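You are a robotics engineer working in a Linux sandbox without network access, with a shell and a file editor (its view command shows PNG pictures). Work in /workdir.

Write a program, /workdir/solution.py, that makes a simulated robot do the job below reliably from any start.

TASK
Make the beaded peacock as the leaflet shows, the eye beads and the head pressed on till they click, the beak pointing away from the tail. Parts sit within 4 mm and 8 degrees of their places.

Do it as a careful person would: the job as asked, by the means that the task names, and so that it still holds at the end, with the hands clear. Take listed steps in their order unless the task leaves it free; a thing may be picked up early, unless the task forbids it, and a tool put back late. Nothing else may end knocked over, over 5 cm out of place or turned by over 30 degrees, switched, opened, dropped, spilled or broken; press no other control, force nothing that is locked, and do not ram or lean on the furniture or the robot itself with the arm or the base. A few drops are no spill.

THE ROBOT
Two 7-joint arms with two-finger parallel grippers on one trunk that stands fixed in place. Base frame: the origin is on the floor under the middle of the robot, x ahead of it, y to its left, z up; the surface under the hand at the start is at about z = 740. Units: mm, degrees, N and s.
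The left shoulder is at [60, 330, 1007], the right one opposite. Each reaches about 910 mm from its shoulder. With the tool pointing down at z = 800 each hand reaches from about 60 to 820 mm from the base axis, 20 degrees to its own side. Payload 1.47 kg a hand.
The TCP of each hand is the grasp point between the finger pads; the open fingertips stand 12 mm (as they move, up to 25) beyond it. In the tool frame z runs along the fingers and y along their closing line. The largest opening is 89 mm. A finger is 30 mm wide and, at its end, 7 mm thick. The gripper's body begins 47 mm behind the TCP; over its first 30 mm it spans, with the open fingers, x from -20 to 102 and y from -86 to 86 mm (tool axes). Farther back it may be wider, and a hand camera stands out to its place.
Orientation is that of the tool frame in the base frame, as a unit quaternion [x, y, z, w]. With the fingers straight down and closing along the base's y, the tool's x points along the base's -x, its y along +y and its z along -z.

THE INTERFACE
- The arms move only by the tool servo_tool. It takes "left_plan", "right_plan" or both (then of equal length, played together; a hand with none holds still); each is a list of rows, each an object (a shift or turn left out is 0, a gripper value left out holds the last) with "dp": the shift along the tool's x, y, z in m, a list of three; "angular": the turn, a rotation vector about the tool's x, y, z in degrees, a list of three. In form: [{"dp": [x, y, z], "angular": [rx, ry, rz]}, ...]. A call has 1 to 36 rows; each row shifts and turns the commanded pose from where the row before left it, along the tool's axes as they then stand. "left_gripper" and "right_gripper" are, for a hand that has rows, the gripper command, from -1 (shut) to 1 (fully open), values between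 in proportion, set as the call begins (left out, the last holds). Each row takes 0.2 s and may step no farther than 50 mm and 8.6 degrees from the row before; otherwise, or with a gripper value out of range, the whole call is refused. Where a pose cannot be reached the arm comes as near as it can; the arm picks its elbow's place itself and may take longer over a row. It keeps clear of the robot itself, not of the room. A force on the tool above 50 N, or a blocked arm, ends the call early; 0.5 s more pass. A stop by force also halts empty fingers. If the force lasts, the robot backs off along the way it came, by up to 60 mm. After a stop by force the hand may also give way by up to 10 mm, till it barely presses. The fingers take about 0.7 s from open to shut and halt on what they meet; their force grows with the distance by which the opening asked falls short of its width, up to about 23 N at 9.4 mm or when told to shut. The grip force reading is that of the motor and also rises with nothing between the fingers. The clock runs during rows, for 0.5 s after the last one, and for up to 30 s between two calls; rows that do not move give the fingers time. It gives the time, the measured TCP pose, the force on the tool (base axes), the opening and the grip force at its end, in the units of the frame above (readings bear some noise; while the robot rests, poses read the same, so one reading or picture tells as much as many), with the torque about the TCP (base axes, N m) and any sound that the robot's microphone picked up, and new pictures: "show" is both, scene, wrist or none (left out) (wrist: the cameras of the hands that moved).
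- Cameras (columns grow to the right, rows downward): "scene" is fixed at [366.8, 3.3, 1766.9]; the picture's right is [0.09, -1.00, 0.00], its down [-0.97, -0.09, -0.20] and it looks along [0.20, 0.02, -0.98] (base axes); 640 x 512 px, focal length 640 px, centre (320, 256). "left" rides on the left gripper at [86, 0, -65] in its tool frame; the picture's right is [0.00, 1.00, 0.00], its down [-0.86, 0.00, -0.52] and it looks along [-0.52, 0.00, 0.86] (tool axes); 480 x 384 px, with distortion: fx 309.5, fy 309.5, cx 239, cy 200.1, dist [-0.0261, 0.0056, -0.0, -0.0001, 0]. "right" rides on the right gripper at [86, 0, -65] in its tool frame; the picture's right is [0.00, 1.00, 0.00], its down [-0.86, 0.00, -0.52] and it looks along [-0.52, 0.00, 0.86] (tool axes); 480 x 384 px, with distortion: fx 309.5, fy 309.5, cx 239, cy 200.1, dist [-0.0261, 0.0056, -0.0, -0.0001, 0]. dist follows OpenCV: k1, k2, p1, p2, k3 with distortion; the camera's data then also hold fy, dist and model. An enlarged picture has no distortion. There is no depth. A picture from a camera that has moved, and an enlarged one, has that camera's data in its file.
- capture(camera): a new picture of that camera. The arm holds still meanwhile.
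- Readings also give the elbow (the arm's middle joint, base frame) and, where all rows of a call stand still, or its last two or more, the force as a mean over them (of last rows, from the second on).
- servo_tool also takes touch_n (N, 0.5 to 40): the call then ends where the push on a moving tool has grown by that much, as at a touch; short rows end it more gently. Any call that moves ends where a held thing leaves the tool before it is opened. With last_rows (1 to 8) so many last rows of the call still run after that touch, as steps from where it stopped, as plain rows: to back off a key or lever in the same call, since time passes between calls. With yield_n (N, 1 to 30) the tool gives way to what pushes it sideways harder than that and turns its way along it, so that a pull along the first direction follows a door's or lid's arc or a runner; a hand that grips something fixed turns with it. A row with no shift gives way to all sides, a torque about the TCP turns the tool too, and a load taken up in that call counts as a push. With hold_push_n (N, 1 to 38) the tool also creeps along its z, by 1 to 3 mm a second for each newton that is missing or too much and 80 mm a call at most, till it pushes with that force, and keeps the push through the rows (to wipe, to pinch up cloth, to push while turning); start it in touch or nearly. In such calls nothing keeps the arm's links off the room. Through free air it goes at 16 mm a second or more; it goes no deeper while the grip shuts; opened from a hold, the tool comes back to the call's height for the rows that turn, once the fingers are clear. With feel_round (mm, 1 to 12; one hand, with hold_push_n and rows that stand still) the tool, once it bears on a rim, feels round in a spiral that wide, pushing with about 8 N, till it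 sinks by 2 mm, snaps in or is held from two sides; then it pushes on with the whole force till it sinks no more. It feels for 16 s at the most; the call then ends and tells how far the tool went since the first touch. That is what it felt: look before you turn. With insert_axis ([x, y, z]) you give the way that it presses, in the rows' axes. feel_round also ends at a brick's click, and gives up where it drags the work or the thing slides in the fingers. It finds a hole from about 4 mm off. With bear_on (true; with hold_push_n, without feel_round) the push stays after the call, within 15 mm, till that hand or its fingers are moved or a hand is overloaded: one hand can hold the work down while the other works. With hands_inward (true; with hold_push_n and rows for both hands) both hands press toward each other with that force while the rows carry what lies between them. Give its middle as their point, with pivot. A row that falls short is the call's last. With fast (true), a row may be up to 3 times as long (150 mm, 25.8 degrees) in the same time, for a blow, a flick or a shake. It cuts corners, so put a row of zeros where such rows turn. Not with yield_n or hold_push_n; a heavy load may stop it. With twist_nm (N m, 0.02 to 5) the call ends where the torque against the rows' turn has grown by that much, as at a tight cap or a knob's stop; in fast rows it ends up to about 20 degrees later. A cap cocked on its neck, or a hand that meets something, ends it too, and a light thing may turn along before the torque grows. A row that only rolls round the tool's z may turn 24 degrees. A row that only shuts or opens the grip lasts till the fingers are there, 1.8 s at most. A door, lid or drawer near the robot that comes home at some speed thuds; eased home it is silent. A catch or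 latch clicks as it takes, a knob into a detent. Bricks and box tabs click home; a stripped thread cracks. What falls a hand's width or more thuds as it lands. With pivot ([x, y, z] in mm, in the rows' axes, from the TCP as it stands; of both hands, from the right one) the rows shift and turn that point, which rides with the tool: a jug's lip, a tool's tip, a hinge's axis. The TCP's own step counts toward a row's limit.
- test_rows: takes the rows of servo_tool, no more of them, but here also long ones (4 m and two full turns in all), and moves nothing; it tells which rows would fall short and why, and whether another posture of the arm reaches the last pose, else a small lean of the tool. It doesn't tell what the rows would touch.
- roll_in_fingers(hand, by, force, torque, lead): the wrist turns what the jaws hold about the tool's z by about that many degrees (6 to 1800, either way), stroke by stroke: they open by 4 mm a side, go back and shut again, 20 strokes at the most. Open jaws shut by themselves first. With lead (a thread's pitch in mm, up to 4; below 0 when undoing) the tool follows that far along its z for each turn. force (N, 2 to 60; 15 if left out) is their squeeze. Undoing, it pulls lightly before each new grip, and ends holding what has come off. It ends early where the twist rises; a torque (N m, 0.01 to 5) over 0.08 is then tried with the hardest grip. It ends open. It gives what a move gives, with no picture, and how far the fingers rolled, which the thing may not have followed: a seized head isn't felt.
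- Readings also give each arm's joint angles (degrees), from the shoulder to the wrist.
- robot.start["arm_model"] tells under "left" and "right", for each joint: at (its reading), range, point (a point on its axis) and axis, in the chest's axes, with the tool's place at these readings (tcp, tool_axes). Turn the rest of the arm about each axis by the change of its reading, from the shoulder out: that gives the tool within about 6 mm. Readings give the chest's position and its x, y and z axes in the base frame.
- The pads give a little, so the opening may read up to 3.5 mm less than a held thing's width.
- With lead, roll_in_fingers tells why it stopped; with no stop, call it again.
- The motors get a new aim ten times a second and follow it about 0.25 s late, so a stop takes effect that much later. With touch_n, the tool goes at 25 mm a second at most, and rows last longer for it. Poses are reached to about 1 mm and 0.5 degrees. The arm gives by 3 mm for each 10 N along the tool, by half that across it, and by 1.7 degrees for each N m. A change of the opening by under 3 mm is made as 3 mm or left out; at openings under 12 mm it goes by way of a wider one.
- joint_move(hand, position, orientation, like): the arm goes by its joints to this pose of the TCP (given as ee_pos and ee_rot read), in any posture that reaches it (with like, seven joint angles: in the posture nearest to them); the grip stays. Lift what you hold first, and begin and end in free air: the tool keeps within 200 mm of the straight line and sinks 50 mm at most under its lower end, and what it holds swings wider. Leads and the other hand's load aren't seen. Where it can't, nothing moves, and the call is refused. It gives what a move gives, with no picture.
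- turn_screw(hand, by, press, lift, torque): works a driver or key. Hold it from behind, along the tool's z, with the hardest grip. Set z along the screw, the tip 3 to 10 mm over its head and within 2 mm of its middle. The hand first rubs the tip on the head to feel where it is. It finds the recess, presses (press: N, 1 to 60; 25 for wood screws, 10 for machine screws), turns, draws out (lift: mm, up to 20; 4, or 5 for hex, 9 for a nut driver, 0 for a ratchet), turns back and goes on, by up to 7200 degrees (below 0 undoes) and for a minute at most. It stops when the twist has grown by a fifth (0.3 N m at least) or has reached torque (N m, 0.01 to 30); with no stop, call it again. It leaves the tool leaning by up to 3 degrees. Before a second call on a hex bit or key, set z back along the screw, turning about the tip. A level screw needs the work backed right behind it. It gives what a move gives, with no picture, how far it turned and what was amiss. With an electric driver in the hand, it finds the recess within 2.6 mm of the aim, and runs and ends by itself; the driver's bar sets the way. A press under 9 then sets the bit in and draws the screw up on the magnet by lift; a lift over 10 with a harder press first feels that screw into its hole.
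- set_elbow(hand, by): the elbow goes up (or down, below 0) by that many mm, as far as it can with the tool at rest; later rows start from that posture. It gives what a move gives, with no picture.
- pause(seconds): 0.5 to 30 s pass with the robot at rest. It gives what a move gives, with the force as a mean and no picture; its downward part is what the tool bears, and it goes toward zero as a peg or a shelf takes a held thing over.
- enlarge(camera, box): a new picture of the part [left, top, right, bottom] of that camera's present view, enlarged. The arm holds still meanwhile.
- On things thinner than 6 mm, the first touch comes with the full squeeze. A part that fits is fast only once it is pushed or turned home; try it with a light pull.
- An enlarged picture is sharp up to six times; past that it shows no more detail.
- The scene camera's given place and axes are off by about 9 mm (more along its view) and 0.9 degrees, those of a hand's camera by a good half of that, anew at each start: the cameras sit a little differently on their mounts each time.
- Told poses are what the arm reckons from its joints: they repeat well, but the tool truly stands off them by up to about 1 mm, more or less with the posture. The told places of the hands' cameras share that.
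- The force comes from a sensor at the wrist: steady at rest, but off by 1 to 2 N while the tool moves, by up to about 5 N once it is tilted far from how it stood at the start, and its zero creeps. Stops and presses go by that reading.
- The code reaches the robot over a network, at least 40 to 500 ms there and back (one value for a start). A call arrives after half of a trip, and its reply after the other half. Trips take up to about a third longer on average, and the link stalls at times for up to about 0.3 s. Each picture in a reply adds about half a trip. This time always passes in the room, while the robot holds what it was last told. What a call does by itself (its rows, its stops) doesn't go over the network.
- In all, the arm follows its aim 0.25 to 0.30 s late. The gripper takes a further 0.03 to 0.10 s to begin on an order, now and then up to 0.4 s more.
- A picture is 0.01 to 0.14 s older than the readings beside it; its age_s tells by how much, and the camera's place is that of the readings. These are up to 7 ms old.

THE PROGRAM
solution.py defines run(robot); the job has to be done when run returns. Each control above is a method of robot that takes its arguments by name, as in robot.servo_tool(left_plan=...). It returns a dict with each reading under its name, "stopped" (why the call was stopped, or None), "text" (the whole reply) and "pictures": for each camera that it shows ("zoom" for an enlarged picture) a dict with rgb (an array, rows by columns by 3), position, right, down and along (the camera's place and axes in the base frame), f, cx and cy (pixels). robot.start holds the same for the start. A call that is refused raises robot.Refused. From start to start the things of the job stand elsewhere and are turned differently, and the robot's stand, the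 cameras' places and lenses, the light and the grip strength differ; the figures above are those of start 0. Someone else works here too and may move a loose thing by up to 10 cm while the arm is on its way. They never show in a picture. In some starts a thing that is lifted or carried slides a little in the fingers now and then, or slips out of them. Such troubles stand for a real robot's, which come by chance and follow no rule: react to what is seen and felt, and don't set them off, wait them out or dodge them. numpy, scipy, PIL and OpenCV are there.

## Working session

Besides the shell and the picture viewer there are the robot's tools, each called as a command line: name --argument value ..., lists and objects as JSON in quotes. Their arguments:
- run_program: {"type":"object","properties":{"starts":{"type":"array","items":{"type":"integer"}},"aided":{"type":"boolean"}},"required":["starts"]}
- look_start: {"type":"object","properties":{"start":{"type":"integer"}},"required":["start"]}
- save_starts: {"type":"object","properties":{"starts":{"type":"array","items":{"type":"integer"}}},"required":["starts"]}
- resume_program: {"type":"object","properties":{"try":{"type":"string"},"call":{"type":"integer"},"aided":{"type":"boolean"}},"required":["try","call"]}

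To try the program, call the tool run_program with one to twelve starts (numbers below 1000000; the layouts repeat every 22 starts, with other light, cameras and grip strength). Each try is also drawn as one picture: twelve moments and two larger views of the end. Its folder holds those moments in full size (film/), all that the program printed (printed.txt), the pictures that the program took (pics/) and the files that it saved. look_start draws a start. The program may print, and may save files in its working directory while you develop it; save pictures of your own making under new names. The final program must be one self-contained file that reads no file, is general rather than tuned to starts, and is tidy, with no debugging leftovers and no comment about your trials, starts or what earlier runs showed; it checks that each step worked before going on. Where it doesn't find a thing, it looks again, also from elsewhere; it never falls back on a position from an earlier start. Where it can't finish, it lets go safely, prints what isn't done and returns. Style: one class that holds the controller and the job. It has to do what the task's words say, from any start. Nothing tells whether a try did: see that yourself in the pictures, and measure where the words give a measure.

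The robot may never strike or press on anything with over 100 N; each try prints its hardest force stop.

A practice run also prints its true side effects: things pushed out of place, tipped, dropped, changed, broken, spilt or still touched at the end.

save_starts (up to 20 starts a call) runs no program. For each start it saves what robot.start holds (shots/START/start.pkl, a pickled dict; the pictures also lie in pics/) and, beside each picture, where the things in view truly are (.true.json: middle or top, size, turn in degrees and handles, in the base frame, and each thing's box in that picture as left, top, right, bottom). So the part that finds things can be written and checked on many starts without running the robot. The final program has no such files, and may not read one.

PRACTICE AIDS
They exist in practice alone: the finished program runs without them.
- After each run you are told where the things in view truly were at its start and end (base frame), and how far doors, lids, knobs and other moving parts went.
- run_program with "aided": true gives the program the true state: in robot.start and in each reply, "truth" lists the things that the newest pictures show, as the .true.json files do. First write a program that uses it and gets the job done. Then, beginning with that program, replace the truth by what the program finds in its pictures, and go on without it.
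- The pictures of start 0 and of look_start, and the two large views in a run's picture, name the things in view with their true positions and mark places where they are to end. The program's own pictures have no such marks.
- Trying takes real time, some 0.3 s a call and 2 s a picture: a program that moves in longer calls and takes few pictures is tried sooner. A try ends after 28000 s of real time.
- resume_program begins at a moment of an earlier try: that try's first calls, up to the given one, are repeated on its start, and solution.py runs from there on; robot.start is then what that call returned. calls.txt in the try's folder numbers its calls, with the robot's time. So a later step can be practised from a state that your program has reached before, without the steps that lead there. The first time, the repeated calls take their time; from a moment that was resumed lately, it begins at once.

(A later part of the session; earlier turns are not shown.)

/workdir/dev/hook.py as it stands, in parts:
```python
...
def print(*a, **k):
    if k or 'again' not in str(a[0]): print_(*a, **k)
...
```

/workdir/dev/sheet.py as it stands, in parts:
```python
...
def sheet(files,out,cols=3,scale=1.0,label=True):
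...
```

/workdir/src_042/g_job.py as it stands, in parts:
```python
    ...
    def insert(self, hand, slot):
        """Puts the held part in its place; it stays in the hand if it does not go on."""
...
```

run_program --starts '[142,143,144,145,146,147,148,149,150,151,152,153]'

```text
start 142: the program ran to its end; ended at 1376 s after 853 calls; force stops 0; side effects: none; picture: runs/042_start142/film.png
truly, at the start (base frame, mm): peacock plinth middle [537.0, -74.0, 785.0], turned -116.0 degrees; quill middle [619.0, 268.0, 799.0], turned 90.0 degrees; large navy silk bead middle [557.0, 60.0, 757.0], turned -79.0 degrees; quill middle [619.0, 226.0, 799.0], turned 90.0 degrees; large teal silk bead middle [579.0, 181.0, 766.0], turned 76.0 degrees; quill middle [619.0, 184.0, 799.0], turned 90.0 degrees; large navy silk bead middle [500.0, 172.0, 766.0], turned 178.0 degrees; quill middle [619.0, 142.0, 799.0], turned 90.0 degrees; large teal silk bead middle [510.0, 316.0, 749.0], turned 149.0 degrees; quill middle [619.0, 100.0, 799.0], turned 90.0 degrees; large navy silk bead middle [676.0, 208.0, 749.0], turned -101.0 degrees; lapis body bead middle [384.0, -412.0, 761.0], turned 138.0 degrees; eye bead middle [619.0, -316.0, 762.0], turned 52.0 degrees; eye bead middle [600.0, -395.0, 762.0], turned -76.0 degrees; eye bead middle [684.0, -399.0, 753.0], turned 4.0 degrees; eye bead middle [439.0, -293.0, 753.0], turned 51.0 degrees
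truly, at the end (base frame, mm): peacock plinth middle [537.0, -74.0, 785.0], turned -116.0 degrees; quill middle [580.0, -42.0, 826.0], turned -36.0 degrees; large navy silk bead middle [586.0, -29.0, 839.0], turned -65.0 degrees; quill middle [539.0, -129.0, 826.0], turned 9.0 degrees; large teal silk bead middle [575.0, -54.0, 858.0], turned -53.0 degrees; quill middle [572.0, -62.0, 841.0], turned 168.0 degrees; large navy silk bead middle [533.0, -142.0, 839.0], turned -23.0 degrees; quill middle [548.0, -109.0, 841.0], turned -12.0 degrees; large teal silk bead middle [544.0, -117.0, 858.0], turned -13.0 degrees; quill middle [560.0, -84.0, 846.0], turned -11.0 degrees; large navy silk bead middle [560.0, -83.0, 865.0], turned -17.0 degrees; lapis body bead middle [515.0, -63.0, 797.0], turned -22.0 degrees; eye bead middle [582.0, -40.0, 894.0], turned -142.0 degrees; eye bead middle [521.0, -166.0, 866.0], turned 157.0 degrees; eye bead middle [560.0, -82.0, 904.0], turned 178.0 degrees; eye bead middle [538.0, -130.0, 894.0], turned -75.0 degrees
Trying again: the fingers did not close on the navy
Trying again: the eye has shifted in the fingers
Trying again: the eye sticks to its board
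Trying again: the eye sticks to its board
The peacock is complete.

start 143: the program ran to its end; ended at 1180 s after 773 calls; force stops 0; side effects: none; picture: runs/042_start143/film.png
truly, at the start (base frame, mm): peacock plinth middle [573.0, 50.0, 785.0], turned 119.0 degrees; quill middle [631.0, 365.0, 799.0], turned 90.0 degrees; large navy silk bead middle [555.0, 401.0, 757.0], turned -2.0 degrees; quill middle [631.0, 323.0, 799.0], turned 90.0 degrees; large teal silk bead middle [696.0, 263.0, 757.0], turned -41.0 degrees; quill middle [631.0, 281.0, 799.0], turned 90.0 degrees; large navy silk bead middle [581.0, 274.0, 766.0], turned -167.0 degrees; quill middle [632.0, 239.0, 799.0], turned 90.0 degrees; large teal silk bead middle [598.0, 401.0, 757.0], turned -156.0 degrees; quill middle [632.0, 197.0, 799.0], turned 90.0 degrees; large navy silk bead middle [463.0, 254.0, 757.0], turned 104.0 degrees; lapis body bead middle [423.0, -331.0, 761.0], turned 50.0 degrees; eye bead middle [621.0, -200.0, 762.0], turned -108.0 degrees; eye bead middle [595.0, -272.0, 762.0], turned -101.0 degrees; eye bead middle [693.0, -142.0, 753.0], turned 166.0 degrees; eye bead middle [479.0, -221.0, 753.0], turned 85.0 degrees
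truly, at the end (base frame, mm): peacock plinth middle [573.0, 50.0, 785.0], turned 119.0 degrees; quill middle [527.0, 80.0, 826.0], turned -161.0 degrees; large navy silk bead middle [520.0, 92.0, 839.0], turned -146.0 degrees; quill middle [574.0, -5.0, 826.0], turned 29.0 degrees; large teal silk bead middle [534.0, 68.0, 858.0], turned 80.0 degrees; quill middle [563.0, 14.0, 841.0], turned 31.0 degrees; large navy silk bead middle [549.0, 38.0, 865.0], turned 150.0 degrees; quill middle [538.0, 61.0, 841.0], turned -22.0 degrees; large teal silk bead middle [567.0, 7.0, 858.0], turned -131.0 degrees; quill middle [550.0, 38.0, 846.0], turned 44.0 degrees; large navy silk bead middle [581.0, -17.0, 839.0], turned 167.0 degrees; lapis body bead middle [594.0, 61.0, 797.0], turned 22.0 degrees; eye bead middle [507.0, 116.0, 866.0], turned -29.0 degrees; eye bead middle [595.0, -41.0, 866.0], turned 109.0 degrees; eye bead middle [574.0, -6.0, 894.0], turned 128.0 degrees; eye bead middle [549.0, 38.0, 904.0], turned -133.0 degrees
The peacock is complete.

start 144: the program ran to its end; ended at 1345 s after 813 calls; force stops 0; side effects: none; picture: runs/042_start144/film.png
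truly, at the start (base frame, mm): peacock plinth middle [699.0, -31.0, 785.0], turned -9.0 degrees; quill middle [731.0, 315.0, 799.0], turned 90.0 degrees; large navy silk bead middle [681.0, 353.0, 757.0], turned -125.0 degrees; quill middle [732.0, 273.0, 799.0], turned 90.0 degrees; quill middle [732.0, 231.0, 799.0], turned 90.0 degrees; large navy silk bead middle [688.0, 223.0, 766.0], turned 65.0 degrees; quill middle [732.0, 189.0, 799.0], turned 90.0 degrees; large teal silk bead middle [683.0, 149.0, 766.0], turned 36.0 degrees; quill middle [732.0, 147.0, 799.0], turned 90.0 degrees; lapis body bead middle [570.0, -343.0, 761.0], turned -110.0 degrees; eye bead middle [683.0, -246.0, 762.0], turned -167.0 degrees; eye bead middle [751.0, -259.0, 762.0], turned 122.0 degrees; eye bead middle [815.0, -285.0, 753.0], turned -32.0 degrees; eye bead middle [659.0, -323.0, 762.0], turned 126.0 degrees; eye bead middle [782.0, -335.0, 754.0], turned 55.0 degrees; peacock head middle [581.0, -228.0, 750.0], turned -174.0 degrees
truly, at the end (base frame, mm): peacock plinth middle [699.0, -31.0, 785.0], turned -9.0 degrees; quill middle [656.0, 2.0, 826.0], turned -30.0 degrees; large navy silk bead middle [705.0, -6.0, 865.0], turned -64.0 degrees; quill middle [751.0, -13.0, 826.0], turned 70.0 degrees; large teal silk bead middle [669.0, -1.0, 858.0], turned 131.0 degrees; quill middle [677.0, -1.0, 841.0], turned -58.0 degrees; large navy silk bead middle [765.0, -15.0, 839.0], turned -136.0 degrees; quill middle [730.0, -9.0, 841.0], turned 95.0 degrees; large teal silk bead middle [738.0, -10.0, 858.0], turned 53.0 degrees; quill middle [704.0, -5.0, 846.0], turned 98.0 degrees; large navy silk bead middle [642.0, 5.0, 839.0], turned 22.0 degrees; lapis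 body bead middle [696.0, -55.0, 797.0], turned 142.0 degrees; eye bead middle [615.0, 9.0, 866.0], turned -78.0 degrees; eye bead middle [654.0, 1.0, 894.0], turned -54.0 degrees; eye bead middle [706.0, -6.0, 904.0], turned -68.0 degrees; eye bead middle [792.0, -20.0, 866.0], turned 161.0 degrees
Trying again: the hand did not get there
Trying again: the eye needs another grasp
Trying again: the head needs another grasp
The peacock is complete.

start 145: the program ran to its end; ended at 1542 s after 825 calls; force stops 0; side effects: none; picture: runs/042_start145/film.png
truly, at the start (base frame, mm): peacock plinth middle [580.0, 35.0, 785.0], turned 47.0 degrees; quill middle [631.0, 365.0, 799.0], turned 90.0 degrees; large navy silk bead middle [510.0, 383.0, 766.0], turned 55.0 degrees; quill middle [631.0, 323.0, 799.0], turned 90.0 degrees; large teal silk bead middle [677.0, 241.0, 757.0], turned 44.0 degrees; quill middle [631.0, 281.0, 799.0], turned 90.0 degrees; large navy silk bead middle [469.0, 236.0, 757.0], turned -54.0 degrees; quill middle [632.0, 239.0, 799.0], turned 90.0 degrees; large teal silk bead middle [540.0, 196.0, 766.0], turned 90.0 degrees; quill middle [632.0, 197.0, 799.0], turned 90.0 degrees; large navy silk bead middle [464.0, 347.0, 757.0], turned 151.0 degrees; lapis body bead middle [549.0, -298.0, 770.0], turned -5.0 degrees; eye bead middle [443.0, -122.0, 753.0], turned -29.0 degrees; eye bead middle [611.0, -149.0, 762.0], turned -62.0 degrees; eye bead middle [694.0, -165.0, 753.0], turned -37.0 degrees; eye bead middle [693.0, -236.0, 753.0], turned -89.0 degrees
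truly, at the end (base frame, mm): peacock plinth middle [580.0, 35.0, 785.0], turned 47.0 degrees; quill middle [594.0, 89.0, 826.0], turned 118.0 degrees; large navy silk bead middle [563.0, 54.0, 865.0], turned 68.0 degrees; quill middle [528.0, 18.0, 826.0], turned -32.0 degrees; large teal silk bead middle [538.0, 27.0, 858.0], turned 85.0 degrees; quill middle [543.0, 33.0, 841.0], turned -47.0 degrees; large navy silk bead middle [603.0, 99.0, 839.0], turned -177.0 degrees; quill middle [580.0, 72.0, 841.0], turned 151.0 degrees; large teal silk bead middle [586.0, 78.0, 858.0], turned -128.0 degrees; quill middle [562.0, 54.0, 846.0], turned 152.0 degrees; large navy silk bead middle [519.0, 7.0, 839.0], turned 17.0 degrees; lapis body bead middle [598.0, 19.0, 797.0], turned 31.0 degrees; eye bead middle [500.0, -13.0, 866.0], turned -86.0 degrees; eye bead middle [596.0, 89.0, 894.0], turned -86.0 degrees; eye bead middle [621.0, 120.0, 866.0], turned -141.0 degrees; eye bead middle [528.0, 16.0, 894.0], turned 105.0 degrees
Trying again: the teal has left the fingers
The peacock is complete.

start 146: the program ran to its end; ended at 1478 s after 906 calls; force stops 0; side effects: none; picture: runs/042_start146/film.png
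truly, at the start (base frame, mm): peacock plinth middle [631.0, 22.0, 785.0], turned -108.0 degrees; quill middle [731.0, 365.0, 799.0], turned 90.0 degrees; large navy silk bead middle [620.0, 403.0, 757.0], turned -43.0 degrees; quill middle [731.0, 323.0, 799.0], turned 90.0 degrees; large teal silk bead middle [574.0, 254.0, 757.0], turned -127.0 degrees; quill middle [731.0, 281.0, 799.0], turned 90.0 degrees; large navy silk bead middle [817.0, 296.0, 757.0], turned 65.0 degrees; quill middle [732.0, 239.0, 799.0], turned 90.0 degrees; large teal silk bead middle [695.0, 145.0, 749.0], turned -177.0 degrees; quill middle [732.0, 197.0, 799.0], turned 90.0 degrees; large navy silk bead middle [691.0, 221.0, 766.0], turned 170.0 degrees; lapis body bead middle [641.0, -383.0, 761.0], turned 128.0 degrees; eye bead middle [800.0, -228.0, 753.0], turned -79.0 degrees; eye bead middle [755.0, -141.0, 762.0], turned -115.0 degrees; eye bead middle [705.0, -261.0, 762.0], turned 130.0 degrees; eye bead middle [579.0, -147.0, 753.0], turned 102.0 degrees
truly, at the end (base frame, mm): peacock plinth middle [631.0, 22.0, 785.0], turned -108.0 degrees; quill middle [671.0, 60.0, 826.0], turned 95.0 degrees; large navy silk bead middle [675.0, 74.0, 839.0], turned 121.0 degrees; quill middle [641.0, -31.0, 826.0], turned -7.0 degrees; large teal silk bead middle [667.0, 48.0, 858.0], turned -65.0 degrees; quill middle [664.0, 40.0, 841.0], turned 150.0 degrees; large navy silk bead middle [655.0, 15.0, 865.0], turned -20.0 degrees; quill middle [648.0, -11.0, 841.0], turned -4.0 degrees; large teal silk bead middle [646.0, -19.0, 858.0], turned 104.0 degrees; quill middle [655.0, 15.0, 846.0], turned -3.0 degrees; large navy silk bead middle [636.0, -45.0, 839.0], turned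 103.0 degrees; lapis body bead middle [608.0, 30.0, 797.0], turned -35.0 degrees; eye bead middle [627.0, -71.0, 866.0], turned 25.0 degrees; eye bead middle [653.0, 15.0, 904.0], turned 151.0 degrees; eye bead middle [683.0, 100.0, 866.0], turned -125.0 degrees; eye bead middle [672.0, 62.0, 894.0], turned -158.0 degrees
Trying again: the part cannot be placed in this grip
Trying again: the head was set down as it came
Trying again: the part cannot be placed in this grip
Trying again: the head was set down as it came
Trying again: the head needs another grasp
The peacock is complete.

start 147: the program ran to its end; ended at 1892 s after 1091 calls; force stops 0; side effects: none; picture: runs/042_start147/film.png
truly, at the start (base frame, mm): peacock plinth middle [650.0, 135.0, 785.0], turned -77.0 degrees; quill middle [682.0, 465.0, 799.0], turned 90.0 degrees; large navy silk bead middle [818.0, 503.0, 757.0], turned -8.0 degrees; quill middle [682.0, 423.0, 799.0], turned 90.0 degrees; large teal silk bead middle [512.0, 454.0, 757.0], turned -143.0 degrees; quill middle [682.0, 381.0, 799.0], turned 90.0 degrees; large navy silk bead middle [515.0, 352.0, 757.0], turned 47.0 degrees; quill middle [682.0, 339.0, 799.0], turned 90.0 degrees; large teal silk bead middle [642.0, 280.0, 766.0], turned 33.0 degrees; quill middle [682.0, 297.0, 799.0], turned 90.0 degrees; large navy silk bead middle [725.0, 371.0, 757.0], turned 126.0 degrees; lapis body bead middle [561.0, -182.0, 770.0], turned -180.0 degrees; eye bead middle [650.0, -187.0, 762.0], turned -125.0 degrees; eye bead middle [737.0, -89.0, 753.0], turned -10.0 degrees; eye bead middle [485.0, -15.0, 753.0], turned -11.0 degrees; eye bead middle [607.0, -113.0, 762.0], turned 139.0 degrees
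truly, at the end (base frame, mm): peacock plinth middle [650.0, 135.0, 785.0], turned -77.0 degrees; quill middle [675.0, 142.0, 846.0], turned -2.0 degrees; large navy silk bead middle [675.0, 141.0, 865.0], turned -24.0 degrees; quill middle [681.0, 115.0, 841.0], turned -1.0 degrees; large teal silk bead middle [683.0, 107.0, 858.0], turned 44.0 degrees; large navy silk bead middle [660.0, 202.0, 839.0], turned 176.0 degrees; quill middle [664.0, 188.0, 826.0], turned -157.0 degrees; large teal silk bead middle [667.0, 175.0, 858.0], turned 144.0 degrees; quill middle [686.0, 94.0, 826.0], turned 23.0 degrees; large navy silk bead middle [689.0, 80.0, 839.0], turned 45.0 degrees; lapis body bead middle [627.0, 130.0, 797.0], turned -34.0 degrees; eye bead middle [663.0, 189.0, 894.0], turned -77.0 degrees; eye bead middle [675.0, 142.0, 904.0], turned 140.0 degrees; eye bead middle [694.0, 53.0, 866.0], turned 14.0 degrees; eye bead middle [686.0, 92.0, 894.0], turned 78.0 degrees; eye bead middle [654.0, 228.0, 866.0], turned -145.0 degrees
Trying again: the navy is no longer there
Trying again: the navy is no longer there
Trying again: the teal is no longer there
Trying again: the eye had to be moved toward the open
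Trying again: the eye had to be moved toward the open
Trying again: the eye had to be moved toward the open
Trying again: the eye needs another grasp
The peacock is complete.

start 148: the program ran to its end; ended at 1580 s after 1007 calls; force stops 0; side effects: none; picture: runs/042_start148/film.png
truly, at the start (base frame, mm): peacock plinth middle [581.0, -101.0, 785.0], turned 0.0 degrees; quill middle [682.0, 265.0, 799.0], turned 90.0 degrees; large navy silk bead middle [544.0, 340.0, 757.0], turned 8.0 degrees; quill middle [682.0, 223.0, 799.0], turned 90.0 degrees; large teal silk bead middle [763.0, 165.0, 757.0], turned -165.0 degrees; quill middle [682.0, 181.0, 799.0], turned 90.0 degrees; large navy silk bead middle [751.0, 223.0, 757.0], turned 157.0 degrees; quill middle [682.0, 139.0, 799.0], turned 90.0 degrees; large teal silk bead middle [586.0, 49.0, 749.0], turned -174.0 degrees; quill middle [682.0, 97.0, 799.0], turned 90.0 degrees; large navy silk bead middle [556.0, 136.0, 766.0], turned 138.0 degrees; lapis body bead middle [521.0, -378.0, 761.0], turned -119.0 degrees; eye bead middle [741.0, -279.0, 753.0], turned -28.0 degrees; eye bead middle [585.0, -331.0, 762.0], turned 19.0 degrees; eye bead middle [521.0, -306.0, 753.0], turned -167.0 degrees; eye bead middle [767.0, -370.0, 753.0], turned 63.0 degrees
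truly, at the end (base frame, mm): peacock plinth middle [581.0, -101.0, 785.0], turned 0.0 degrees; quill middle [581.0, -75.0, 846.0], turned 70.0 degrees; large navy silk bead middle [519.0, -75.0, 839.0], turned -61.0 degrees; quill middle [533.0, -75.0, 826.0], turned -55.0 degrees; quill middle [630.0, -74.0, 826.0], turned 101.0 degrees; large navy silk bead middle [581.0, -75.0, 865.0], turned 128.0 degrees; large teal silk bead middle [616.0, -74.0, 858.0], turned 18.0 degrees; lapis body bead middle [582.0, -125.0, 797.0], turned 176.0 degrees; eye bead middle [531.0, -73.0, 894.0], turned -69.0 degrees; eye bead middle [492.0, -75.0, 866.0], turned -56.0 degrees; eye bead middle [671.0, -74.0, 866.0], turned -147.0 degrees; eye bead middle [580.0, -76.0, 904.0], turned 95.0 degrees; eye bead middle [631.0, -74.0, 894.0], turned 107.0 degrees; peacock head middle [581.0, -129.0, 849.0], turned 0.0 degrees; polishing cloth middle [580.0, 500.0, 758.0], its own corners [[632.0, 576.0, 741.0], [581.0, 583.0, 748.0], [557.0, 406.0, 741.0], [663.0, 487.0, 753.0]], 29% lying open; eye bead board middle [630.0, -311.0, 748.0], turned -90.0 degrees
Trying again: the quill has left the fingers
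Trying again: the quill has left the fingers
Trying again: the quill is no longer there
Trying again: the quill needs another grasp
Trying again: the hand did not get there
Trying again: the hand did not get there
Trying again: the hand did not get there
Trying again: the hand did not get there
Trying again: the hand did not get there
Trying again: the hand did not get there
Trying again: the head did not go on
The peacock is complete.

start 149: the program ran to its end; ended at 1187 s after 747 calls; force stops 0; side effects: none; picture: runs/042_start149/film.png
truly, at the start (base frame, mm): peacock plinth middle [637.0, -9.0, 785.0], turned 178.0 degrees; quill middle [731.0, 365.0, 799.0], turned 90.0 degrees; large navy silk bead middle [675.0, 385.0, 766.0], turned -53.0 degrees; quill middle [731.0, 323.0, 799.0], turned 90.0 degrees; large teal silk bead middle [584.0, 281.0, 757.0], turned -10.0 degrees; quill middle [731.0, 281.0, 799.0], turned 90.0 degrees; large navy silk bead middle [797.0, 317.0, 757.0], turned 23.0 degrees; quill middle [732.0, 239.0, 799.0], turned 90.0 degrees; large teal silk bead middle [604.0, 380.0, 766.0], turned 18.0 degrees; quill middle [732.0, 197.0, 799.0], turned 90.0 degrees; large navy silk bead middle [657.0, 276.0, 766.0], turned 28.0 degrees; lapis body bead middle [596.0, -281.0, 770.0], turned 14.0 degrees; eye bead middle [680.0, -171.0, 762.0], turned -150.0 degrees; eye bead middle [563.0, -131.0, 753.0], turned 148.0 degrees; eye bead middle [794.0, -276.0, 753.0], turned -113.0 degrees; eye bead middle [788.0, -220.0, 753.0], turned -26.0 degrees
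truly, at the end (base frame, mm): peacock plinth middle [637.0, -9.0, 785.0], turned 178.0 degrees; quill middle [588.0, -34.0, 826.0], turned 19.0 degrees; large navy silk bead middle [573.0, -34.0, 839.0], turned -125.0 degrees; quill middle [684.0, -38.0, 826.0], turned 78.0 degrees; large teal silk bead middle [670.0, -38.0, 858.0], turned -13.0 degrees; quill middle [662.0, -37.0, 841.0], turned 86.0 degrees; large navy silk bead middle [636.0, -38.0, 865.0], turned -5.0 degrees; quill middle [609.0, -35.0, 841.0], turned -78.0 degrees; large teal silk bead middle [601.0, -35.0, 858.0], turned -130.0 degrees; quill middle [636.0, -37.0, 846.0], turned 103.0 degrees; large navy silk bead middle [698.0, -39.0, 839.0], turned -30.0 degrees; lapis body bead middle [637.0, 15.0, 797.0], turned 131.0 degrees; eye bead middle [726.0, -40.0, 866.0], turned -162.0 degrees; eye bead middle [586.0, -35.0, 894.0], turned -49.0 degrees; eye bead middle [546.0, -33.0, 866.0], turned -103.0 degrees; eye bead middle [636.0, -38.0, 904.0], turned -102.0 degrees
The peacock is complete.

start 150: the program ran to its end; ended at 1656 s after 922 calls; force stops 0; side effects: none; picture: runs/042_start150/film.png
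truly, at the start (base frame, mm): peacock plinth middle [633.0, 11.0, 785.0], turned -82.0 degrees; quill middle [681.0, 315.0, 799.0], turned 90.0 degrees; large navy silk bead middle [606.0, 333.0, 766.0], turned 144.0 degrees; quill middle [682.0, 273.0, 799.0], turned 90.0 degrees; large teal silk bead middle [514.0, 213.0, 749.0], turned -93.0 degrees; quill middle [682.0, 231.0, 799.0], turned 90.0 degrees; large navy silk bead middle [760.0, 240.0, 757.0], turned 99.0 degrees; quill middle [682.0, 189.0, 799.0], turned 90.0 degrees; large teal silk bead middle [570.0, 144.0, 766.0], turned 71.0 degrees; quill middle [682.0, 147.0, 799.0], turned 90.0 degrees; large navy silk bead middle [769.0, 306.0, 757.0], turned -104.0 degrees; lapis body bead middle [585.0, -423.0, 761.0], turned 180.0 degrees; eye bead middle [730.0, -336.0, 753.0], turned 59.0 degrees; eye bead middle [753.0, -285.0, 753.0], turned 128.0 degrees; eye bead middle [649.0, -335.0, 762.0], turned 122.0 degrees; eye bead middle [569.0, -260.0, 762.0], turned 61.0 degrees
truly, at the end (base frame, mm): peacock plinth middle [633.0, 11.0, 785.0], turned -82.0 degrees; quill middle [652.0, 62.0, 826.0], turned -176.0 degrees; large navy silk bead middle [650.0, 76.0, 839.0], turned 31.0 degrees; quill middle [665.0, -34.0, 826.0], turned 18.0 degrees; large teal silk bead middle [664.0, -20.0, 858.0], turned -46.0 degrees; quill middle [655.0, 40.0, 841.0], turned -158.0 degrees; large navy silk bead middle [657.0, 14.0, 865.0], turned 44.0 degrees; quill middle [663.0, -12.0, 841.0], turned 22.0 degrees; large teal silk bead middle [653.0, 48.0, 858.0], turned -5.0 degrees; quill middle [658.0, 14.0, 846.0], turned 23.0 degrees; large navy silk bead middle [667.0, -48.0, 839.0], turned -113.0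 degrees; lapis body bead middle [609.0, 7.0, 797.0], turned 31.0 degrees; eye bead middle [666.0, -36.0, 894.0], turned 119.0 degrees; eye bead middle [651.0, 64.0, 894.0], turned -98.0 degrees; eye bead middle [670.0, -75.0, 866.0], turned 126.0 degrees; eye bead middle [646.0, 103.0, 866.0], turned -93.0 degrees
Trying again: the quill did not go on
Trying again: the head needs another grasp
Trying again: the head needs another grasp
The peacock is complete.

start 151: the program ran to its end; ended at 1232 s after 808 calls; force stops 0; side effects: none; picture: runs/042_start151/film.png
truly, at the start (base frame, mm): peacock plinth middle [521.0, 24.0, 785.0], turned 119.0 degrees; quill middle [631.0, 365.0, 799.0], turned 90.0 degrees; large navy silk bead middle [580.0, 184.0, 766.0], turned -134.0 degrees; quill middle [631.0, 323.0, 799.0], turned 90.0 degrees; large teal silk bead middle [675.0, 238.0, 757.0], turned -180.0 degrees; quill middle [631.0, 281.0, 799.0], turned 90.0 degrees; large navy silk bead middle [708.0, 290.0, 757.0], turned -69.0 degrees; quill middle [632.0, 239.0, 799.0], turned 90.0 degrees; large teal silk bead middle [484.0, 198.0, 757.0], turned 73.0 degrees; quill middle [632.0, 197.0, 799.0], turned 90.0 degrees; large navy silk bead middle [585.0, 299.0, 766.0], turned -136.0 degrees; lapis body bead middle [536.0, -345.0, 761.0], turned -179.0 degrees; eye bead middle [653.0, -163.0, 762.0], turned -171.0 degrees; eye bead middle [555.0, -173.0, 762.0], turned 4.0 degrees; eye bead middle [459.0, -266.0, 753.0], turned -130.0 degrees; eye bead middle [690.0, -286.0, 753.0], turned -117.0 degrees
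truly, at the end (base frame, mm): peacock plinth middle [521.0, 24.0, 785.0], turned 119.0 degrees; quill middle [475.0, 53.0, 826.0], turned -162.0 degrees; large navy silk bead middle [499.0, 10.0, 865.0], turned 122.0 degrees; quill middle [522.0, -31.0, 826.0], turned 29.0 degrees; large teal silk bead middle [481.0, 41.0, 858.0], turned 126.0 degrees; quill middle [512.0, -12.0, 841.0], turned 43.0 degrees; large navy silk bead middle [469.0, 66.0, 839.0], turned 45.0 degrees; quill middle [485.0, 34.0, 841.0], turned -20.0 degrees; large teal silk bead middle [516.0, -19.0, 858.0], turned 12.0 degrees; quill middle [498.0, 10.0, 846.0], turned 44.0 degrees; large navy silk bead middle [529.0, -44.0, 839.0], turned 171.0 degrees; lapis body bead middle [542.0, 35.0, 797.0], turned -150.0 degrees; eye bead middle [524.0, -32.0, 894.0], turned 132.0 degrees; eye bead middle [474.0, 54.0, 894.0], turned 41.0 degrees; eye bead middle [542.0, -68.0, 866.0], turned 13.0 degrees; eye bead middle [455.0, 90.0, 866.0], turned -55.0 degrees
Trying again: the navy is no longer there
Trying again: the eye needs another grasp
Trying again: the fingers did not close on the eye
The peacock is complete.

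start 152: the program ran to its end; ended at 1448 s after 931 calls; force stops 0; side effects: none; picture: runs/042_start152/film.png
truly, at the start (base frame, mm): peacock plinth middle [610.0, 43.0, 785.0], turned 55.0 degrees; quill middle [682.0, 365.0, 799.0], turned 90.0 degrees; large navy silk bead middle [555.0, 378.0, 766.0], turned 125.0 degrees; quill middle [682.0, 323.0, 799.0], turned 90.0 degrees; large teal silk bead middle [532.0, 284.0, 757.0], turned 171.0 degrees; quill middle [682.0, 281.0, 799.0], turned 90.0 degrees; large navy silk bead middle [635.0, 320.0, 766.0], turned -55.0 degrees; quill middle [682.0, 239.0, 799.0], turned 90.0 degrees; large teal silk bead middle [618.0, 188.0, 766.0], turned 115.0 degrees; quill middle [682.0, 197.0, 799.0], turned 90.0 degrees; large navy silk bead middle [555.0, 230.0, 766.0], turned 1.0 degrees; lapis body bead middle [535.0, -298.0, 761.0], turned 118.0 degrees; eye bead middle [675.0, -246.0, 762.0], turned -58.0 degrees; eye bead middle [743.0, -176.0, 753.0], turned -109.0 degrees; eye bead middle [547.0, -208.0, 762.0], turned -77.0 degrees; eye bead middle [600.0, -202.0, 762.0], turned 61.0 degrees
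truly, at the end (base frame, mm): peacock plinth middle [610.0, 43.0, 785.0], turned 55.0 degrees; quill middle [617.0, 97.0, 826.0], turned 156.0 degrees; large navy silk bead middle [554.0, 6.0, 839.0], turned 7.0 degrees; quill middle [562.0, 17.0, 826.0], turned -23.0 degrees; large teal silk bead middle [570.0, 28.0, 858.0], turned 40.0 degrees; quill middle [574.0, 35.0, 841.0], turned -41.0 degrees; large navy silk bead middle [589.0, 56.0, 865.0], turned -13.0 degrees; quill middle [605.0, 79.0, 841.0], turned 159.0 degrees; large teal silk bead middle [609.0, 86.0, 858.0], turned -155.0 degrees; quill middle [589.0, 56.0, 846.0], turned -19.0 degrees; large navy silk bead middle [625.0, 108.0, 839.0], turned 86.0 degrees; lapis body bead middle [631.0, 29.0, 797.0], turned 56.0 degrees; eye bead middle [618.0, 98.0, 894.0], turned -171.0 degrees; eye bead middle [590.0, 55.0, 904.0], turned 38.0 degrees; eye bead middle [641.0, 131.0, 866.0], turned 155.0 degrees; eye bead middle [539.0, -17.0, 866.0], turned 111.0 degrees
Trying again: the eye had to be moved toward the open
The peacock is complete.

start 153: the program ran to its end; ended at 1594 s after 969 calls; force stops 0; side effects: none; picture: runs/042_start153/film.png
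truly, at the start (base frame, mm): peacock plinth middle [637.0, 141.0, 785.0], turned -21.0 degrees; quill middle [751.0, 469.0, 799.0], turned 86.0 degrees; large navy silk bead middle [582.0, 497.0, 757.0], turned -66.0 degrees; quill middle [748.0, 427.0, 799.0], turned 86.0 degrees; large teal silk bead middle [581.0, 424.0, 757.0], turned 136.0 degrees; quill middle [745.0, 385.0, 799.0], turned 86.0 degrees; large navy silk bead middle [652.0, 361.0, 766.0], turned 86.0 degrees; quill middle [741.0, 343.0, 799.0], turned 86.0 degrees; large teal silk bead middle [582.0, 294.0, 757.0], turned 17.0 degrees; quill middle [738.0, 301.0, 799.0], turned 86.0 degrees; large navy silk bead middle [697.0, 340.0, 766.0], turned 14.0 degrees; lapis body bead middle [646.0, -260.0, 761.0], turned 32.0 degrees; eye bead middle [694.0, -186.0, 762.0], turned 164.0 degrees; eye bead middle [805.0, -74.0, 753.0], turned 34.0 degrees; eye bead middle [578.0, -133.0, 753.0], turned 123.0 degrees; eye bead middle [805.0, -146.0, 753.0], turned 32.0 degrees
truly, at the end (base frame, mm): peacock plinth middle [637.0, 141.0, 785.0], turned -21.0 degrees; quill middle [645.0, 166.0, 846.0], turned 53.0 degrees; large navy silk bead middle [588.0, 189.0, 839.0], turned 96.0 degrees; quill middle [671.0, 155.0, 841.0], turned 54.0 degrees; large teal silk bead middle [679.0, 152.0, 858.0], turned 102.0 degrees; large navy silk bead middle [704.0, 143.0, 839.0], turned 167.0 degrees; large teal silk bead middle [613.0, 177.0, 858.0], turned -5.0 degrees; quill middle [601.0, 183.0, 826.0], turned -122.0 degrees; large navy silk bead middle [646.0, 166.0, 865.0], turned -34.0 degrees; lapis body bead middle [628.0, 119.0, 797.0], turned -29.0 degrees; eye bead middle [563.0, 199.0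, 866.0], turned -90.0 degrees; eye bead middle [644.0, 166.0, 904.0], turned 166.0 degrees; eye bead middle [730.0, 133.0, 866.0], turned 161.0 degrees; eye bead middle [693.0, 147.0, 894.0], turned -132.0 degrees; eye bead middle [599.0, 182.0, 894.0], turned -90.0 degrees; peacock head middle [626.0, 114.0, 849.0], turned -21.0 degrees
Trying again: the quill has left the fingers
Trying again: the quill is no longer there
Trying again: the eye has shifted in the fingers
Trying again: the part cannot be placed in this grip
Trying again: the eye has left the fingers
Trying again: the head needs another grasp
The peacock is complete.
```

```bash
cd /workdir && cat dev/truth.py; ls runs/042_start142 runs/042_start142/film; cat dev/sheet.py; sed -n 1,110p src/a_base.py
```

```text
"""usage: truth.py RUN  (reads /tmp/truth.txt: lines 'start | plinth x y; x y z ; ...' of eye beads)"""
import sys,re,numpy as np
for line in open('/tmp/truth.txt'):
    st,rest=line.split('|'); st=st.strip()
    log=open(f'/workdir/runs/{sys.argv[1]}_start{st}/log.txt').read()
    m=re.findall(r"leans (\[.*?\]) in-plane (\[.*?\]) agree .*?\] (\[.*?\]) (\S+)",log)[-1]
    pts=[np.array(p.split(),float) for p in rest.split(';')]
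    p=np.r_[np.clip(eval(m[2])[:2],pts[0]-.5,pts[0]+.5),740]; yaw=np.radians(float(m[3]))
    R=np.array([[np.cos(yaw),-np.sin(yaw),0],[np.sin(yaw),np.cos(yaw),0],[0,0,1]]); out=[]
    for e in pts[1:]:
        l=(e-p)@R-[0,26,37]; a=np.degrees(np.arctan2(l[0],l[2])); k=np.round(a/22)*22; r=np.hypot(l[0],l[2]); i=int(k/22)+2
        out.append('%d: in %.1f (%.1f) out %.1f (%.1f) =%.1f'%(i,np.radians(a-k)*r,eval(m[1])[i],l[1],eval(m[0])[i],np.hypot(np.radians(a-k)*r,l[1])))
    print(st,' | '.join(sorted(out)))
runs/042_start142:
calls.txt
film
film.png
pics
printed.txt
solution.py

runs/042_start142/film:
00_0s.png
01_37s.png
02_101s.png
03_149s.png
04_214s.png
05_344s.png
06_476s.png
07_729s.png
08_853s.png
09_998s.png
10_1231s.png
11_1376s.png
import sys,cv2,numpy as np
def sheet(files,out,cols=3,scale=1.0,label=True):
    ims=[]
    for f in files:
        im=cv2.imread(f) if isinstance(f,str) else f
        if scale!=1: im=cv2.resize(im,None,fx=scale,fy=scale,interpolation=cv2.INTER_AREA if scale<1 else cv2.INTER_CUBIC)
        if label and isinstance(f,str): cv2.putText(im,f.split('/')[-1][:-4],(3,14),0,0.45,(0,255,255),1)
        ims.append(im)
    H=max(i.shape[0] for i in ims);W=max(i.shape[1] for i in ims)
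    ims=[cv2.copyMakeBorder(i,0,H-i.shape[0],0,W-i.shape[1],cv2.BORDER_CONSTANT) for i in ims]
    while len(ims)%cols: ims.append(ims[0]*0)
    cv2.imwrite(out,np.vstack([np.hstack(ims[i:i+cols]) for i in range(0,len(ims),cols)]))
if __name__=='__main__':
    sheet(sys.argv[4:],sys.argv[1],int(sys.argv[2]),float(sys.argv[3]))
"""Assembles the beaded peacock. Units are mm, degrees and N, in the robot's base frame."""
from collections import Counter
from itertools import product
from types import SimpleNamespace as Record

import cv2
import numpy as np
from scipy.spatial.transform import Rotation

X, Y, Z = np.eye(3)
HANDS = ("left", "right")
OTHER = {"left": "right", "right": "left"}
TABLE = 740.0

# A part's z runs from its foot, the end that goes on first, to its top. The head's x is its beak.
# Profiles are (height, radius) pairs, each of one convex piece.
SILK = [(-17.3, 5.7), (-12, 7.7), (-7, 8.8), (-2, 9.25), (2, 9.25), (7, 8.8), (12, 7.7), (17.3, 5.7)]
PROFILES = {
    "quill": [[(-24, 5), (-23, 5.8), (-0.5, 5.8), (0.5, 5)], [(0.5, 2), (48, 2), (50, 1)],
              [(-50, 1), (-48, 2), (-24, 2)]],
    "navy": [SILK],
    "teal": [SILK],
    "eye": [[(-20.5, 7), (-14, 11.6), (-9, 13.2), (-4, 13.6), (0, 13.4), (4, 12.7), (9, 11.2), (14, 8.3),
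             (17.5, 6), (20.2, 2)]],
    "body": [[(-21.3, 6), (-19, 10.9), (-16, 13.8), (-12, 16.3), (-7, 18.2), (-2.5, 18.9), (2.5, 18.9),
              (7, 18.2), (12, 16.3), (16, 13.8), (19, 10.9), (21.3, 6)]],
    "head": [[(-25, 8.7), (9, 6.4)]],
}
HEAD_BALL = ((1.9, 0, 15.6), 9.25)
HEAD_BEAK = ((10.9, 0, 14.8), 3.4, (22.8, 0, 12.6))
HEAD_CREST = ((-0.1, 0, 34.75), (-5.8, 0, 32.8), (-10.5, 0, 28.9))
# A lying head rests on its crest or on its beak; these are the beak's angles from straight up.
HEAD_ROLLS = (-116.0, -59.0, 59.0, 116.0)
# A lying eye bead rests level or with its tip down by this slope.
EYE_DIP = 0.3
# An eye bead bears four eyes on green. Their rings are (colour, height of the middle, half height, half angle).
EYE_RINGS = (("gold", -0.4, 13.1, 42.8), ("teal", -2.3, 9.6, 32.1), ("blue", -4.45, 5.8, 19.7))
COLOUR = {"quill": "plume", "navy": "blue", "teal": "teal", "eye": "plume", "body": "blue", "head": "head",
          "plinth": "gold"}
PIECE_COLOURS = {"quill": ["plume", "gold", "gold"], "navy": ["blue"], "teal": ["teal"], "eye": ["vivid"],
                 "body": ["blue"], "head": ["blue", "blue", "gold", "teal", "teal", "teal"]}
SEED_KINDS = {"green": ("eye", "quill"), "teal": ("teal",), "blue": ("navy", "body", "head")}
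NEEDED = {"quill": 5, "navy": 3, "teal": 2, "eye": 5, "body": 1, "head": 1}
WEIGHTS = {"body": 0.9, "eye": 0.3}
FOOT = {kind: min(h for piece in pieces for h, _ in piece) for kind, pieces in PROFILES.items()}
# Where the fingers may close: heights on the part's axis, and depths behind the fingertips.
GRIP_HEIGHTS = {"quill": (26, -12), "navy": (0,), "teal": (0,), "eye": (-3,), "body": (0,), "head": (-8, -4, 0, -15)}
GRIP_DEPTHS = {"quill": (12, 6, 3), "navy": (12, 6.5, 4), "teal": (12, 6.5, 4), "eye": (15, 9, 5),
               "body": (16, 11, 7), "head": (14, 6, 3.5)}
ROLL_STEP = 15
# How to close on a part: which of those depths, how far off the pads' middle, the room to spare, and the cost.
GRIP_STYLES = ((0, 0, 10, 0.0), (1, 0, 10, 0.4), (1, 8, 10, 0.7), (1, -8, 10, 0.7), (1, 0, 5, 1.0),
               (1, 8, 5, 1.4), (1, -8, 5, 1.4), (2, 0, 5, 2.5), (2, 10, 5, 3.0), (2, -10, 5, 3.0))

# The plinth's frame lies on the table under its middle, with y from the post toward the tail.
SLAB = np.array([85.0, 58.0, 24.5])
HUB, HUB_RADIUS, HUB_HALF = np.array([0.0, 26.0, 37.0]), 40.0, 9.0
HOLE_ANGLES = (-44, -22, 0, 22, 44)
POST, POST_TOP, POST_SEAT = np.array([0.0, -24.0, 0.0]), 89.5, 35.0
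# For each kind: how far its seat lies from the hub's centre, its quill's middle or the post's foot on the table,
# how far it slides once it has entered, and the hardest push that it gets but for a click.
SEATS = {"quill": (68.6, 21.4, 12), "navy": (18.3, 49, 8), "teal": (18.3, 49, 8), "eye": (57, 13.5, 8),
         "body": (56.4, 54.5, 8), "head": (103, 11.5, 8)}
CLICKING, CLICK_PUSH = ("eye", "head"), 42
# An eye bead's greatest width, and its width where it tapers so much that a grip there holds under any push.
EYE_WIDTH, SHOULDER = 27.2, 24.5
# How far a part may sit off its place, and an eye bead out of the tail's plane: once the tail is made, and in the end.
TOLERANCE, FINE_LEAN, MOST_LEAN = 4.0, 1.2, 1.7
# A feather is a quill with the beads that it has so far; this is how far each lies along it.
FEATHERS = ("quill navy", "quill teal", "quill navy eye", "quill teal eye")
ALONG = {"quill": 0.0, **{kind: SEATS[kind][0] for kind in ("navy", "teal", "eye")}}
# The leaflet's steps as (kind, hole in the hub); None stands for the post.
STEPS = ([("quill", slot) for slot in (0, 4, 1, 3, 2)] + [("navy", slot) for slot in (0, 4, 2)]
         + [("teal", slot) for slot in (1, 3)] + [("eye", slot) for slot in (0, 4, 1, 3, 2)]
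         + [("body", None), ("head", None)])

# The boards: half their size, where their pegs stand, and the blocks on them.
BOARD_HEIGHT = 9.0
BOARDS = {
    "quill board": Record(half=np.array([83.0, 108.0]), pegs=[(-40, 42.5 * i) for i in range(-2, 3)],
                          blocks=[(np.array([39.0, -100, 0]), np.array([65.0, 100, 27]))], side=(60, 560)),
    "bead board": Record(half=np.array([83.0, 93.0]), blocks=[], side=(-500, 0),
                         pegs=[(51, 60), (51, 0), (51, -60), (-2, 60), (-2, 0), (-54.5, 30)]),
}
LEAFLET_HALF, LEAFLET_LEAN = 207.0, 30.0
LEAFLET_ROOM = np.array([-6, -LEAFLET_HALF - 15, -20]), np.array([250, LEAFLET_HALF + 15, 340])
# The table stands in a corner of the room: where that lies from between the boards, and the nearest that it can be.
CORNER, NEAREST_CORNER = np.array([410.0, -685.0, 0]), np.array([940.0, -520.0, TABLE])
TABLE_TOP = np.array([300.0, -720.0, TABLE - 1]), np.array([1100.0, 620.0, TABLE + 1])

BATCH = 150
PATIENCE = 20
GRIP_TRIES = 3
TALLEST = 112.0
LIFT = 50.0
HOVER = 12.0
EASY_REACH = 750.0
# How far a hemmed-in part is moved at a time; and for a poke, the tool's lean and its bearing from the stroke.
STROKES = np.array([28.0, 48.0, 70.0])
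POKES = [(0.0, 0.0), (70.0, 0.0), *product((30.0, 55.0), (0.0, 45.0, -45.0, 90.0, -90.0))]
OPEN_AIR = 24.0
HAND_BALLS = np.array([[0, 0, -5, 60], [0, -40, -65, 60], [0, 40, -65, 60], [0, 0, -130, 70], [80, 0, -90, 45]], float)

CAMERA_PLACE = np.array([86.0, 0.0, -65.0])
CAMERA_AXES = np.array([[0, -0.8557, -0.5174], [1, 0, 0], [0, -0.5174, 0.8557]])


def unit(v):
    v = np.asarray(v, float)
    return v / np.maximum(np.linalg.norm(v, axis=-1, keepdims=True), 1e-9)
```

View /workdir/runs/042_start153/film.png

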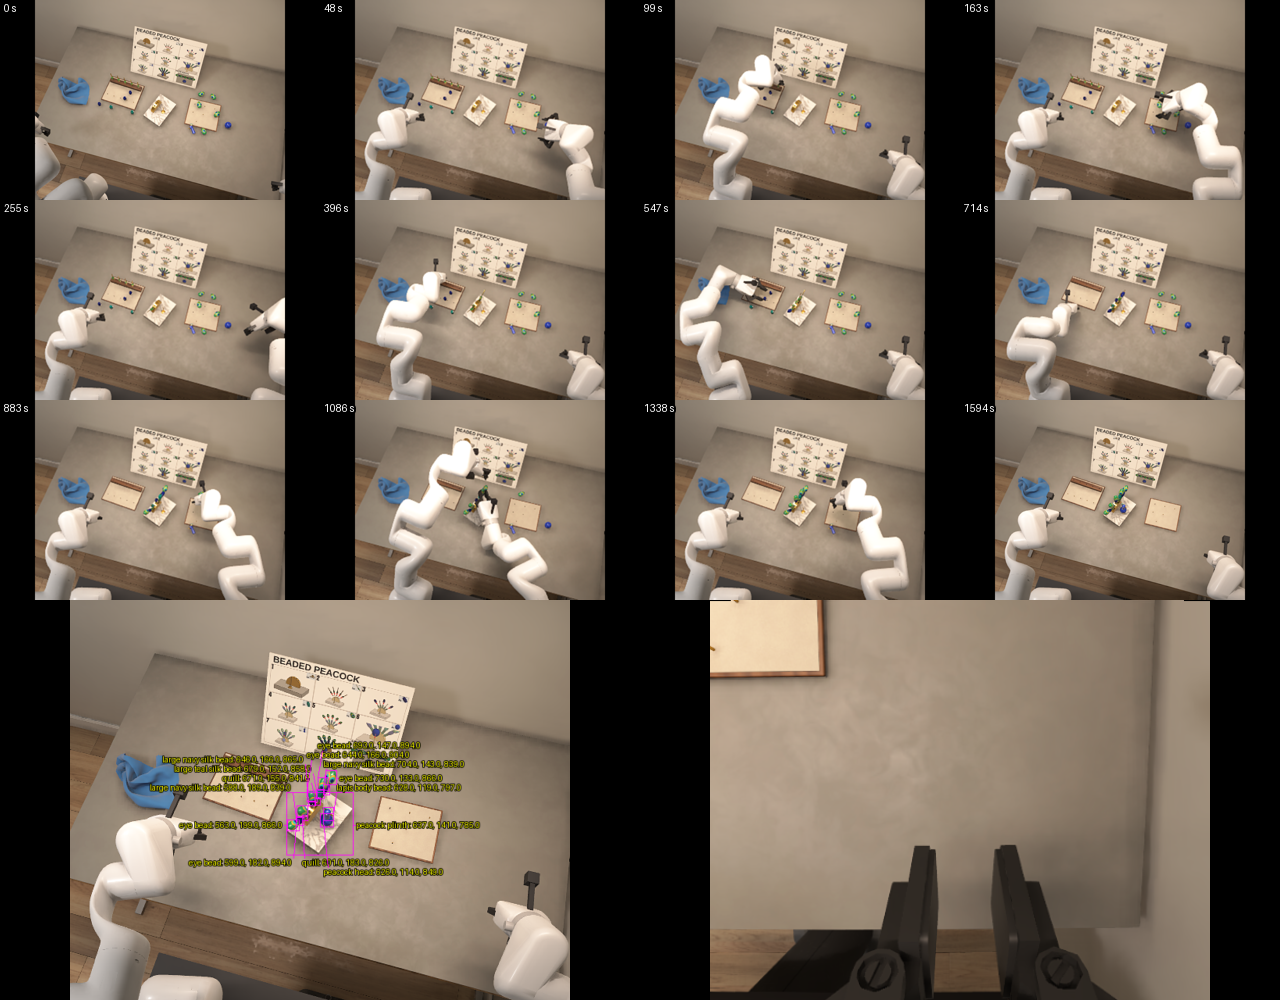

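```bash
cd /workdir && cat > /tmp/m.py <<'E'
import numpy as np
T={142:((537,-74,-116),[(582,-40,894),(521,-166,866),(560,-82,904),(538,-130,894)],(515,-63,797)),
143:((573,50,119),[(507,116,866),(595,-41,866),(574,-6,894),(549,38,904)],(594,61,797)),
144:((699,-31,-9),[(615,9,866),(654,1,894),(706,-6,904),(792,-20,866)],(696,-55,797)),
145:((580,35,47),[(500,-13,866),(596,89,894),(621,120,866),(528,16,894)],(598,19,797)),
146:((631,22,-108),[(627,-71,866),(653,15,904),(683,100,866),(672,62,894)],(608,30,797)),
147:((650,135,-77),[(663,189,894),(675,142,904),(694,53,866),(686,92,894),(654,228,866)],(627,130,797)),
148:((581,-101,0),[(531,-73,894),(492,-75,866),(671,-74,866),(580,-76,904),(631,-74,894)],(582,-125,797)),
149:((637,-9,178),[(726,-40,866),(586,-35,894),(546,-33,866),(636,-38,904)],(637,15,797)),
150:((633,11,-82),[(666,-36,894),(651,64,894),(670,-75,866),(646,103,866)],(609,7,797)),
151:((521,24,119),[(524,-32,894),(474,54,894),(542,-68,866),(455,90,866)],(542,35,797)),
152:((610,43,55),[(618,98,894),(590,55,904),(641,131,866),(539,-17,866)],(631,29,797)),
153:((637,141,-21),[(563,199,866),(644,166,904),(730,133,866),(693,147,894),(599,182,894)],(628,119,797))}
for st,((x,y,a),eyes,body) in T.items():
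    a=np.radians(a);R=np.array([[np.cos(a),-np.sin(a),0],[np.sin(a),np.cos(a),0],[0,0,1]]);out=[]
    for e in eyes:
        l=(np.array(e)-[x,y,740])@R-[0,26,37];an=np.degrees(np.arctan2(l[0],l[2]));k=round(an/22)*22;r=np.hypot(l[0],l[2])
        out.append('%.1f (r %.0f)'%(np.hypot(np.radians(an-k)*r,l[1]),r))
    print(st,*out,'body',((np.array(body)-[x,y,740])@R-[0,-24,56.4]).round(1))
E
python3 /tmp/m.py; for s in $(seq 142 153); do echo $s snaps $(grep -c -i snap runs/042_start$s/calls.txt) thuds $(grep -c -i thud runs/042_start$s/calls.txt) $(ls runs/042_start$s/pics/*.png | tail -4 | xargs -n1 basename); done; tail -3 runs/042_start142/calls.txt; cmp solution.py runs/042_start142/solution.py && echo same
```

```text
142 2.8 (r 127) 2.7 (r 126) 3.4 (r 127) 2.5 (r 127) body [-0.2 -0.6  0.6]
143 2.7 (r 126) 3.3 (r 127) 2.1 (r 127) 1.4 (r 127) body [-0.6  0.3  0.6]
144 2.4 (r 126) 2.5 (r 127) 3.0 (r 127) 3.1 (r 127) body [ 0.8 -0.2  0.6]
145 2.7 (r 126) 3.0 (r 127) 3.6 (r 127) 2.1 (r 127) body [ 0.6 -0.1  0.6]
146 2.9 (r 126) 2.9 (r 127) 3.2 (r 127) 3.3 (r 128) body [-0.5 -0.3  0.6]
147 2.5 (r 127) 1.2 (r 127) 3.2 (r 126) 2.6 (r 127) 3.0 (r 126) body [-0.3  0.5  0.6]
148 3.2 (r 127) 2.2 (r 126) 3.1 (r 127) 1.4 (r 127) 2.7 (r 127) body [1.  0.  0.6]
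149 3.5 (r 127) 3.1 (r 127) 3.2 (r 127) 3.0 (r 127) body [0.8 0.  0.6]
150 3.6 (r 128) 2.6 (r 127) 3.4 (r 127) 2.4 (r 126) body [ 0.6 -0.3  0.6]
151 3.3 (r 127) 1.7 (r 127) 3.4 (r 127) 2.7 (r 126) body [-0.6  0.3  0.6]
152 2.4 (r 127) 3.2 (r 127) 3.0 (r 126) 3.6 (r 126) body [ 0.6 -1.2  0.6]
153 3.3 (r 126) 2.4 (r 127) 2.7 (r 126) 2.7 (r 127) 3.0 (r 127) body [-0.5  0.2  0.6]
142 snaps 0 thuds 0 903_zoom.png 905_zoom.png 910_zoom.png 912_zoom.png
143 snaps 0 thuds 0 822_zoom.png 825_zoom.png 828_zoom.png 830_zoom.png
144 snaps 0 thuds 0 864_zoom.png 866_zoom.png 870_zoom.png 872_zoom.png
145 snaps 0 thuds 0 877_zoom.png 879_zoom.png 883_zoom.png 886_zoom.png
146 snaps 0 thuds 0 958_zoom.png 961_zoom.png 965_zoom.png 967_zoom.png
147 snaps 0 thuds 0 972_zoom.png 980_zoom.png 990_zoom.png 998_zoom.png
148 snaps 0 thuds 0 989_zoom.png 990_zoom.png 995_zoom.png 998_zoom.png
149 snaps 0 thuds 0 795_zoom.png 797_zoom.png 801_zoom.png 804_zoom.png
150 snaps 0 thuds 0 979_zoom.png 981_zoom.png 985_zoom.png 987_zoom.png
151 snaps 0 thuds 0 858_zoom.png 861_zoom.png 865_zoom.png 867_zoom.png
152 snaps 0 thuds 0 984_zoom.png 986_zoom.png 990_zoom.png 993_zoom.png
153 snaps 0 thuds 0 984_zoom.png 991_zoom.png 994_zoom.png 999_zoom.png
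851 1371.7 s joint_move
852 1371.8 s enlarge
853 1375.6 s joint_move
same
```

```bash
cd /workdir && python3 - <<'E'
import sys,glob,re,cv2; sys.path.insert(0,'dev')
from sheet import sheet
for name,rng in (('a',range(142,148)),('b',range(148,154))):
    ims=[]
    for s in rng:
        fs=sorted(glob.glob(f'runs/042_start{s}/pics/*_zoom.png'),key=lambda f:int(re.search(r'(\d+)_zoom',f)[1]))
        for f in (fs[-4],fs[-1]):
            im=cv2.imread(f); im=cv2.resize(im,(400,int(400*im.shape[0]/im.shape[1])),interpolation=cv2.INTER_AREA)
            cv2.putText(im,str(s),(4,20),0,0.7,(0,255,255),2); ims.append(im)
    sheet(ims,f'/tmp/end_{name}.png',4)
E
```

```text
(no output)
```

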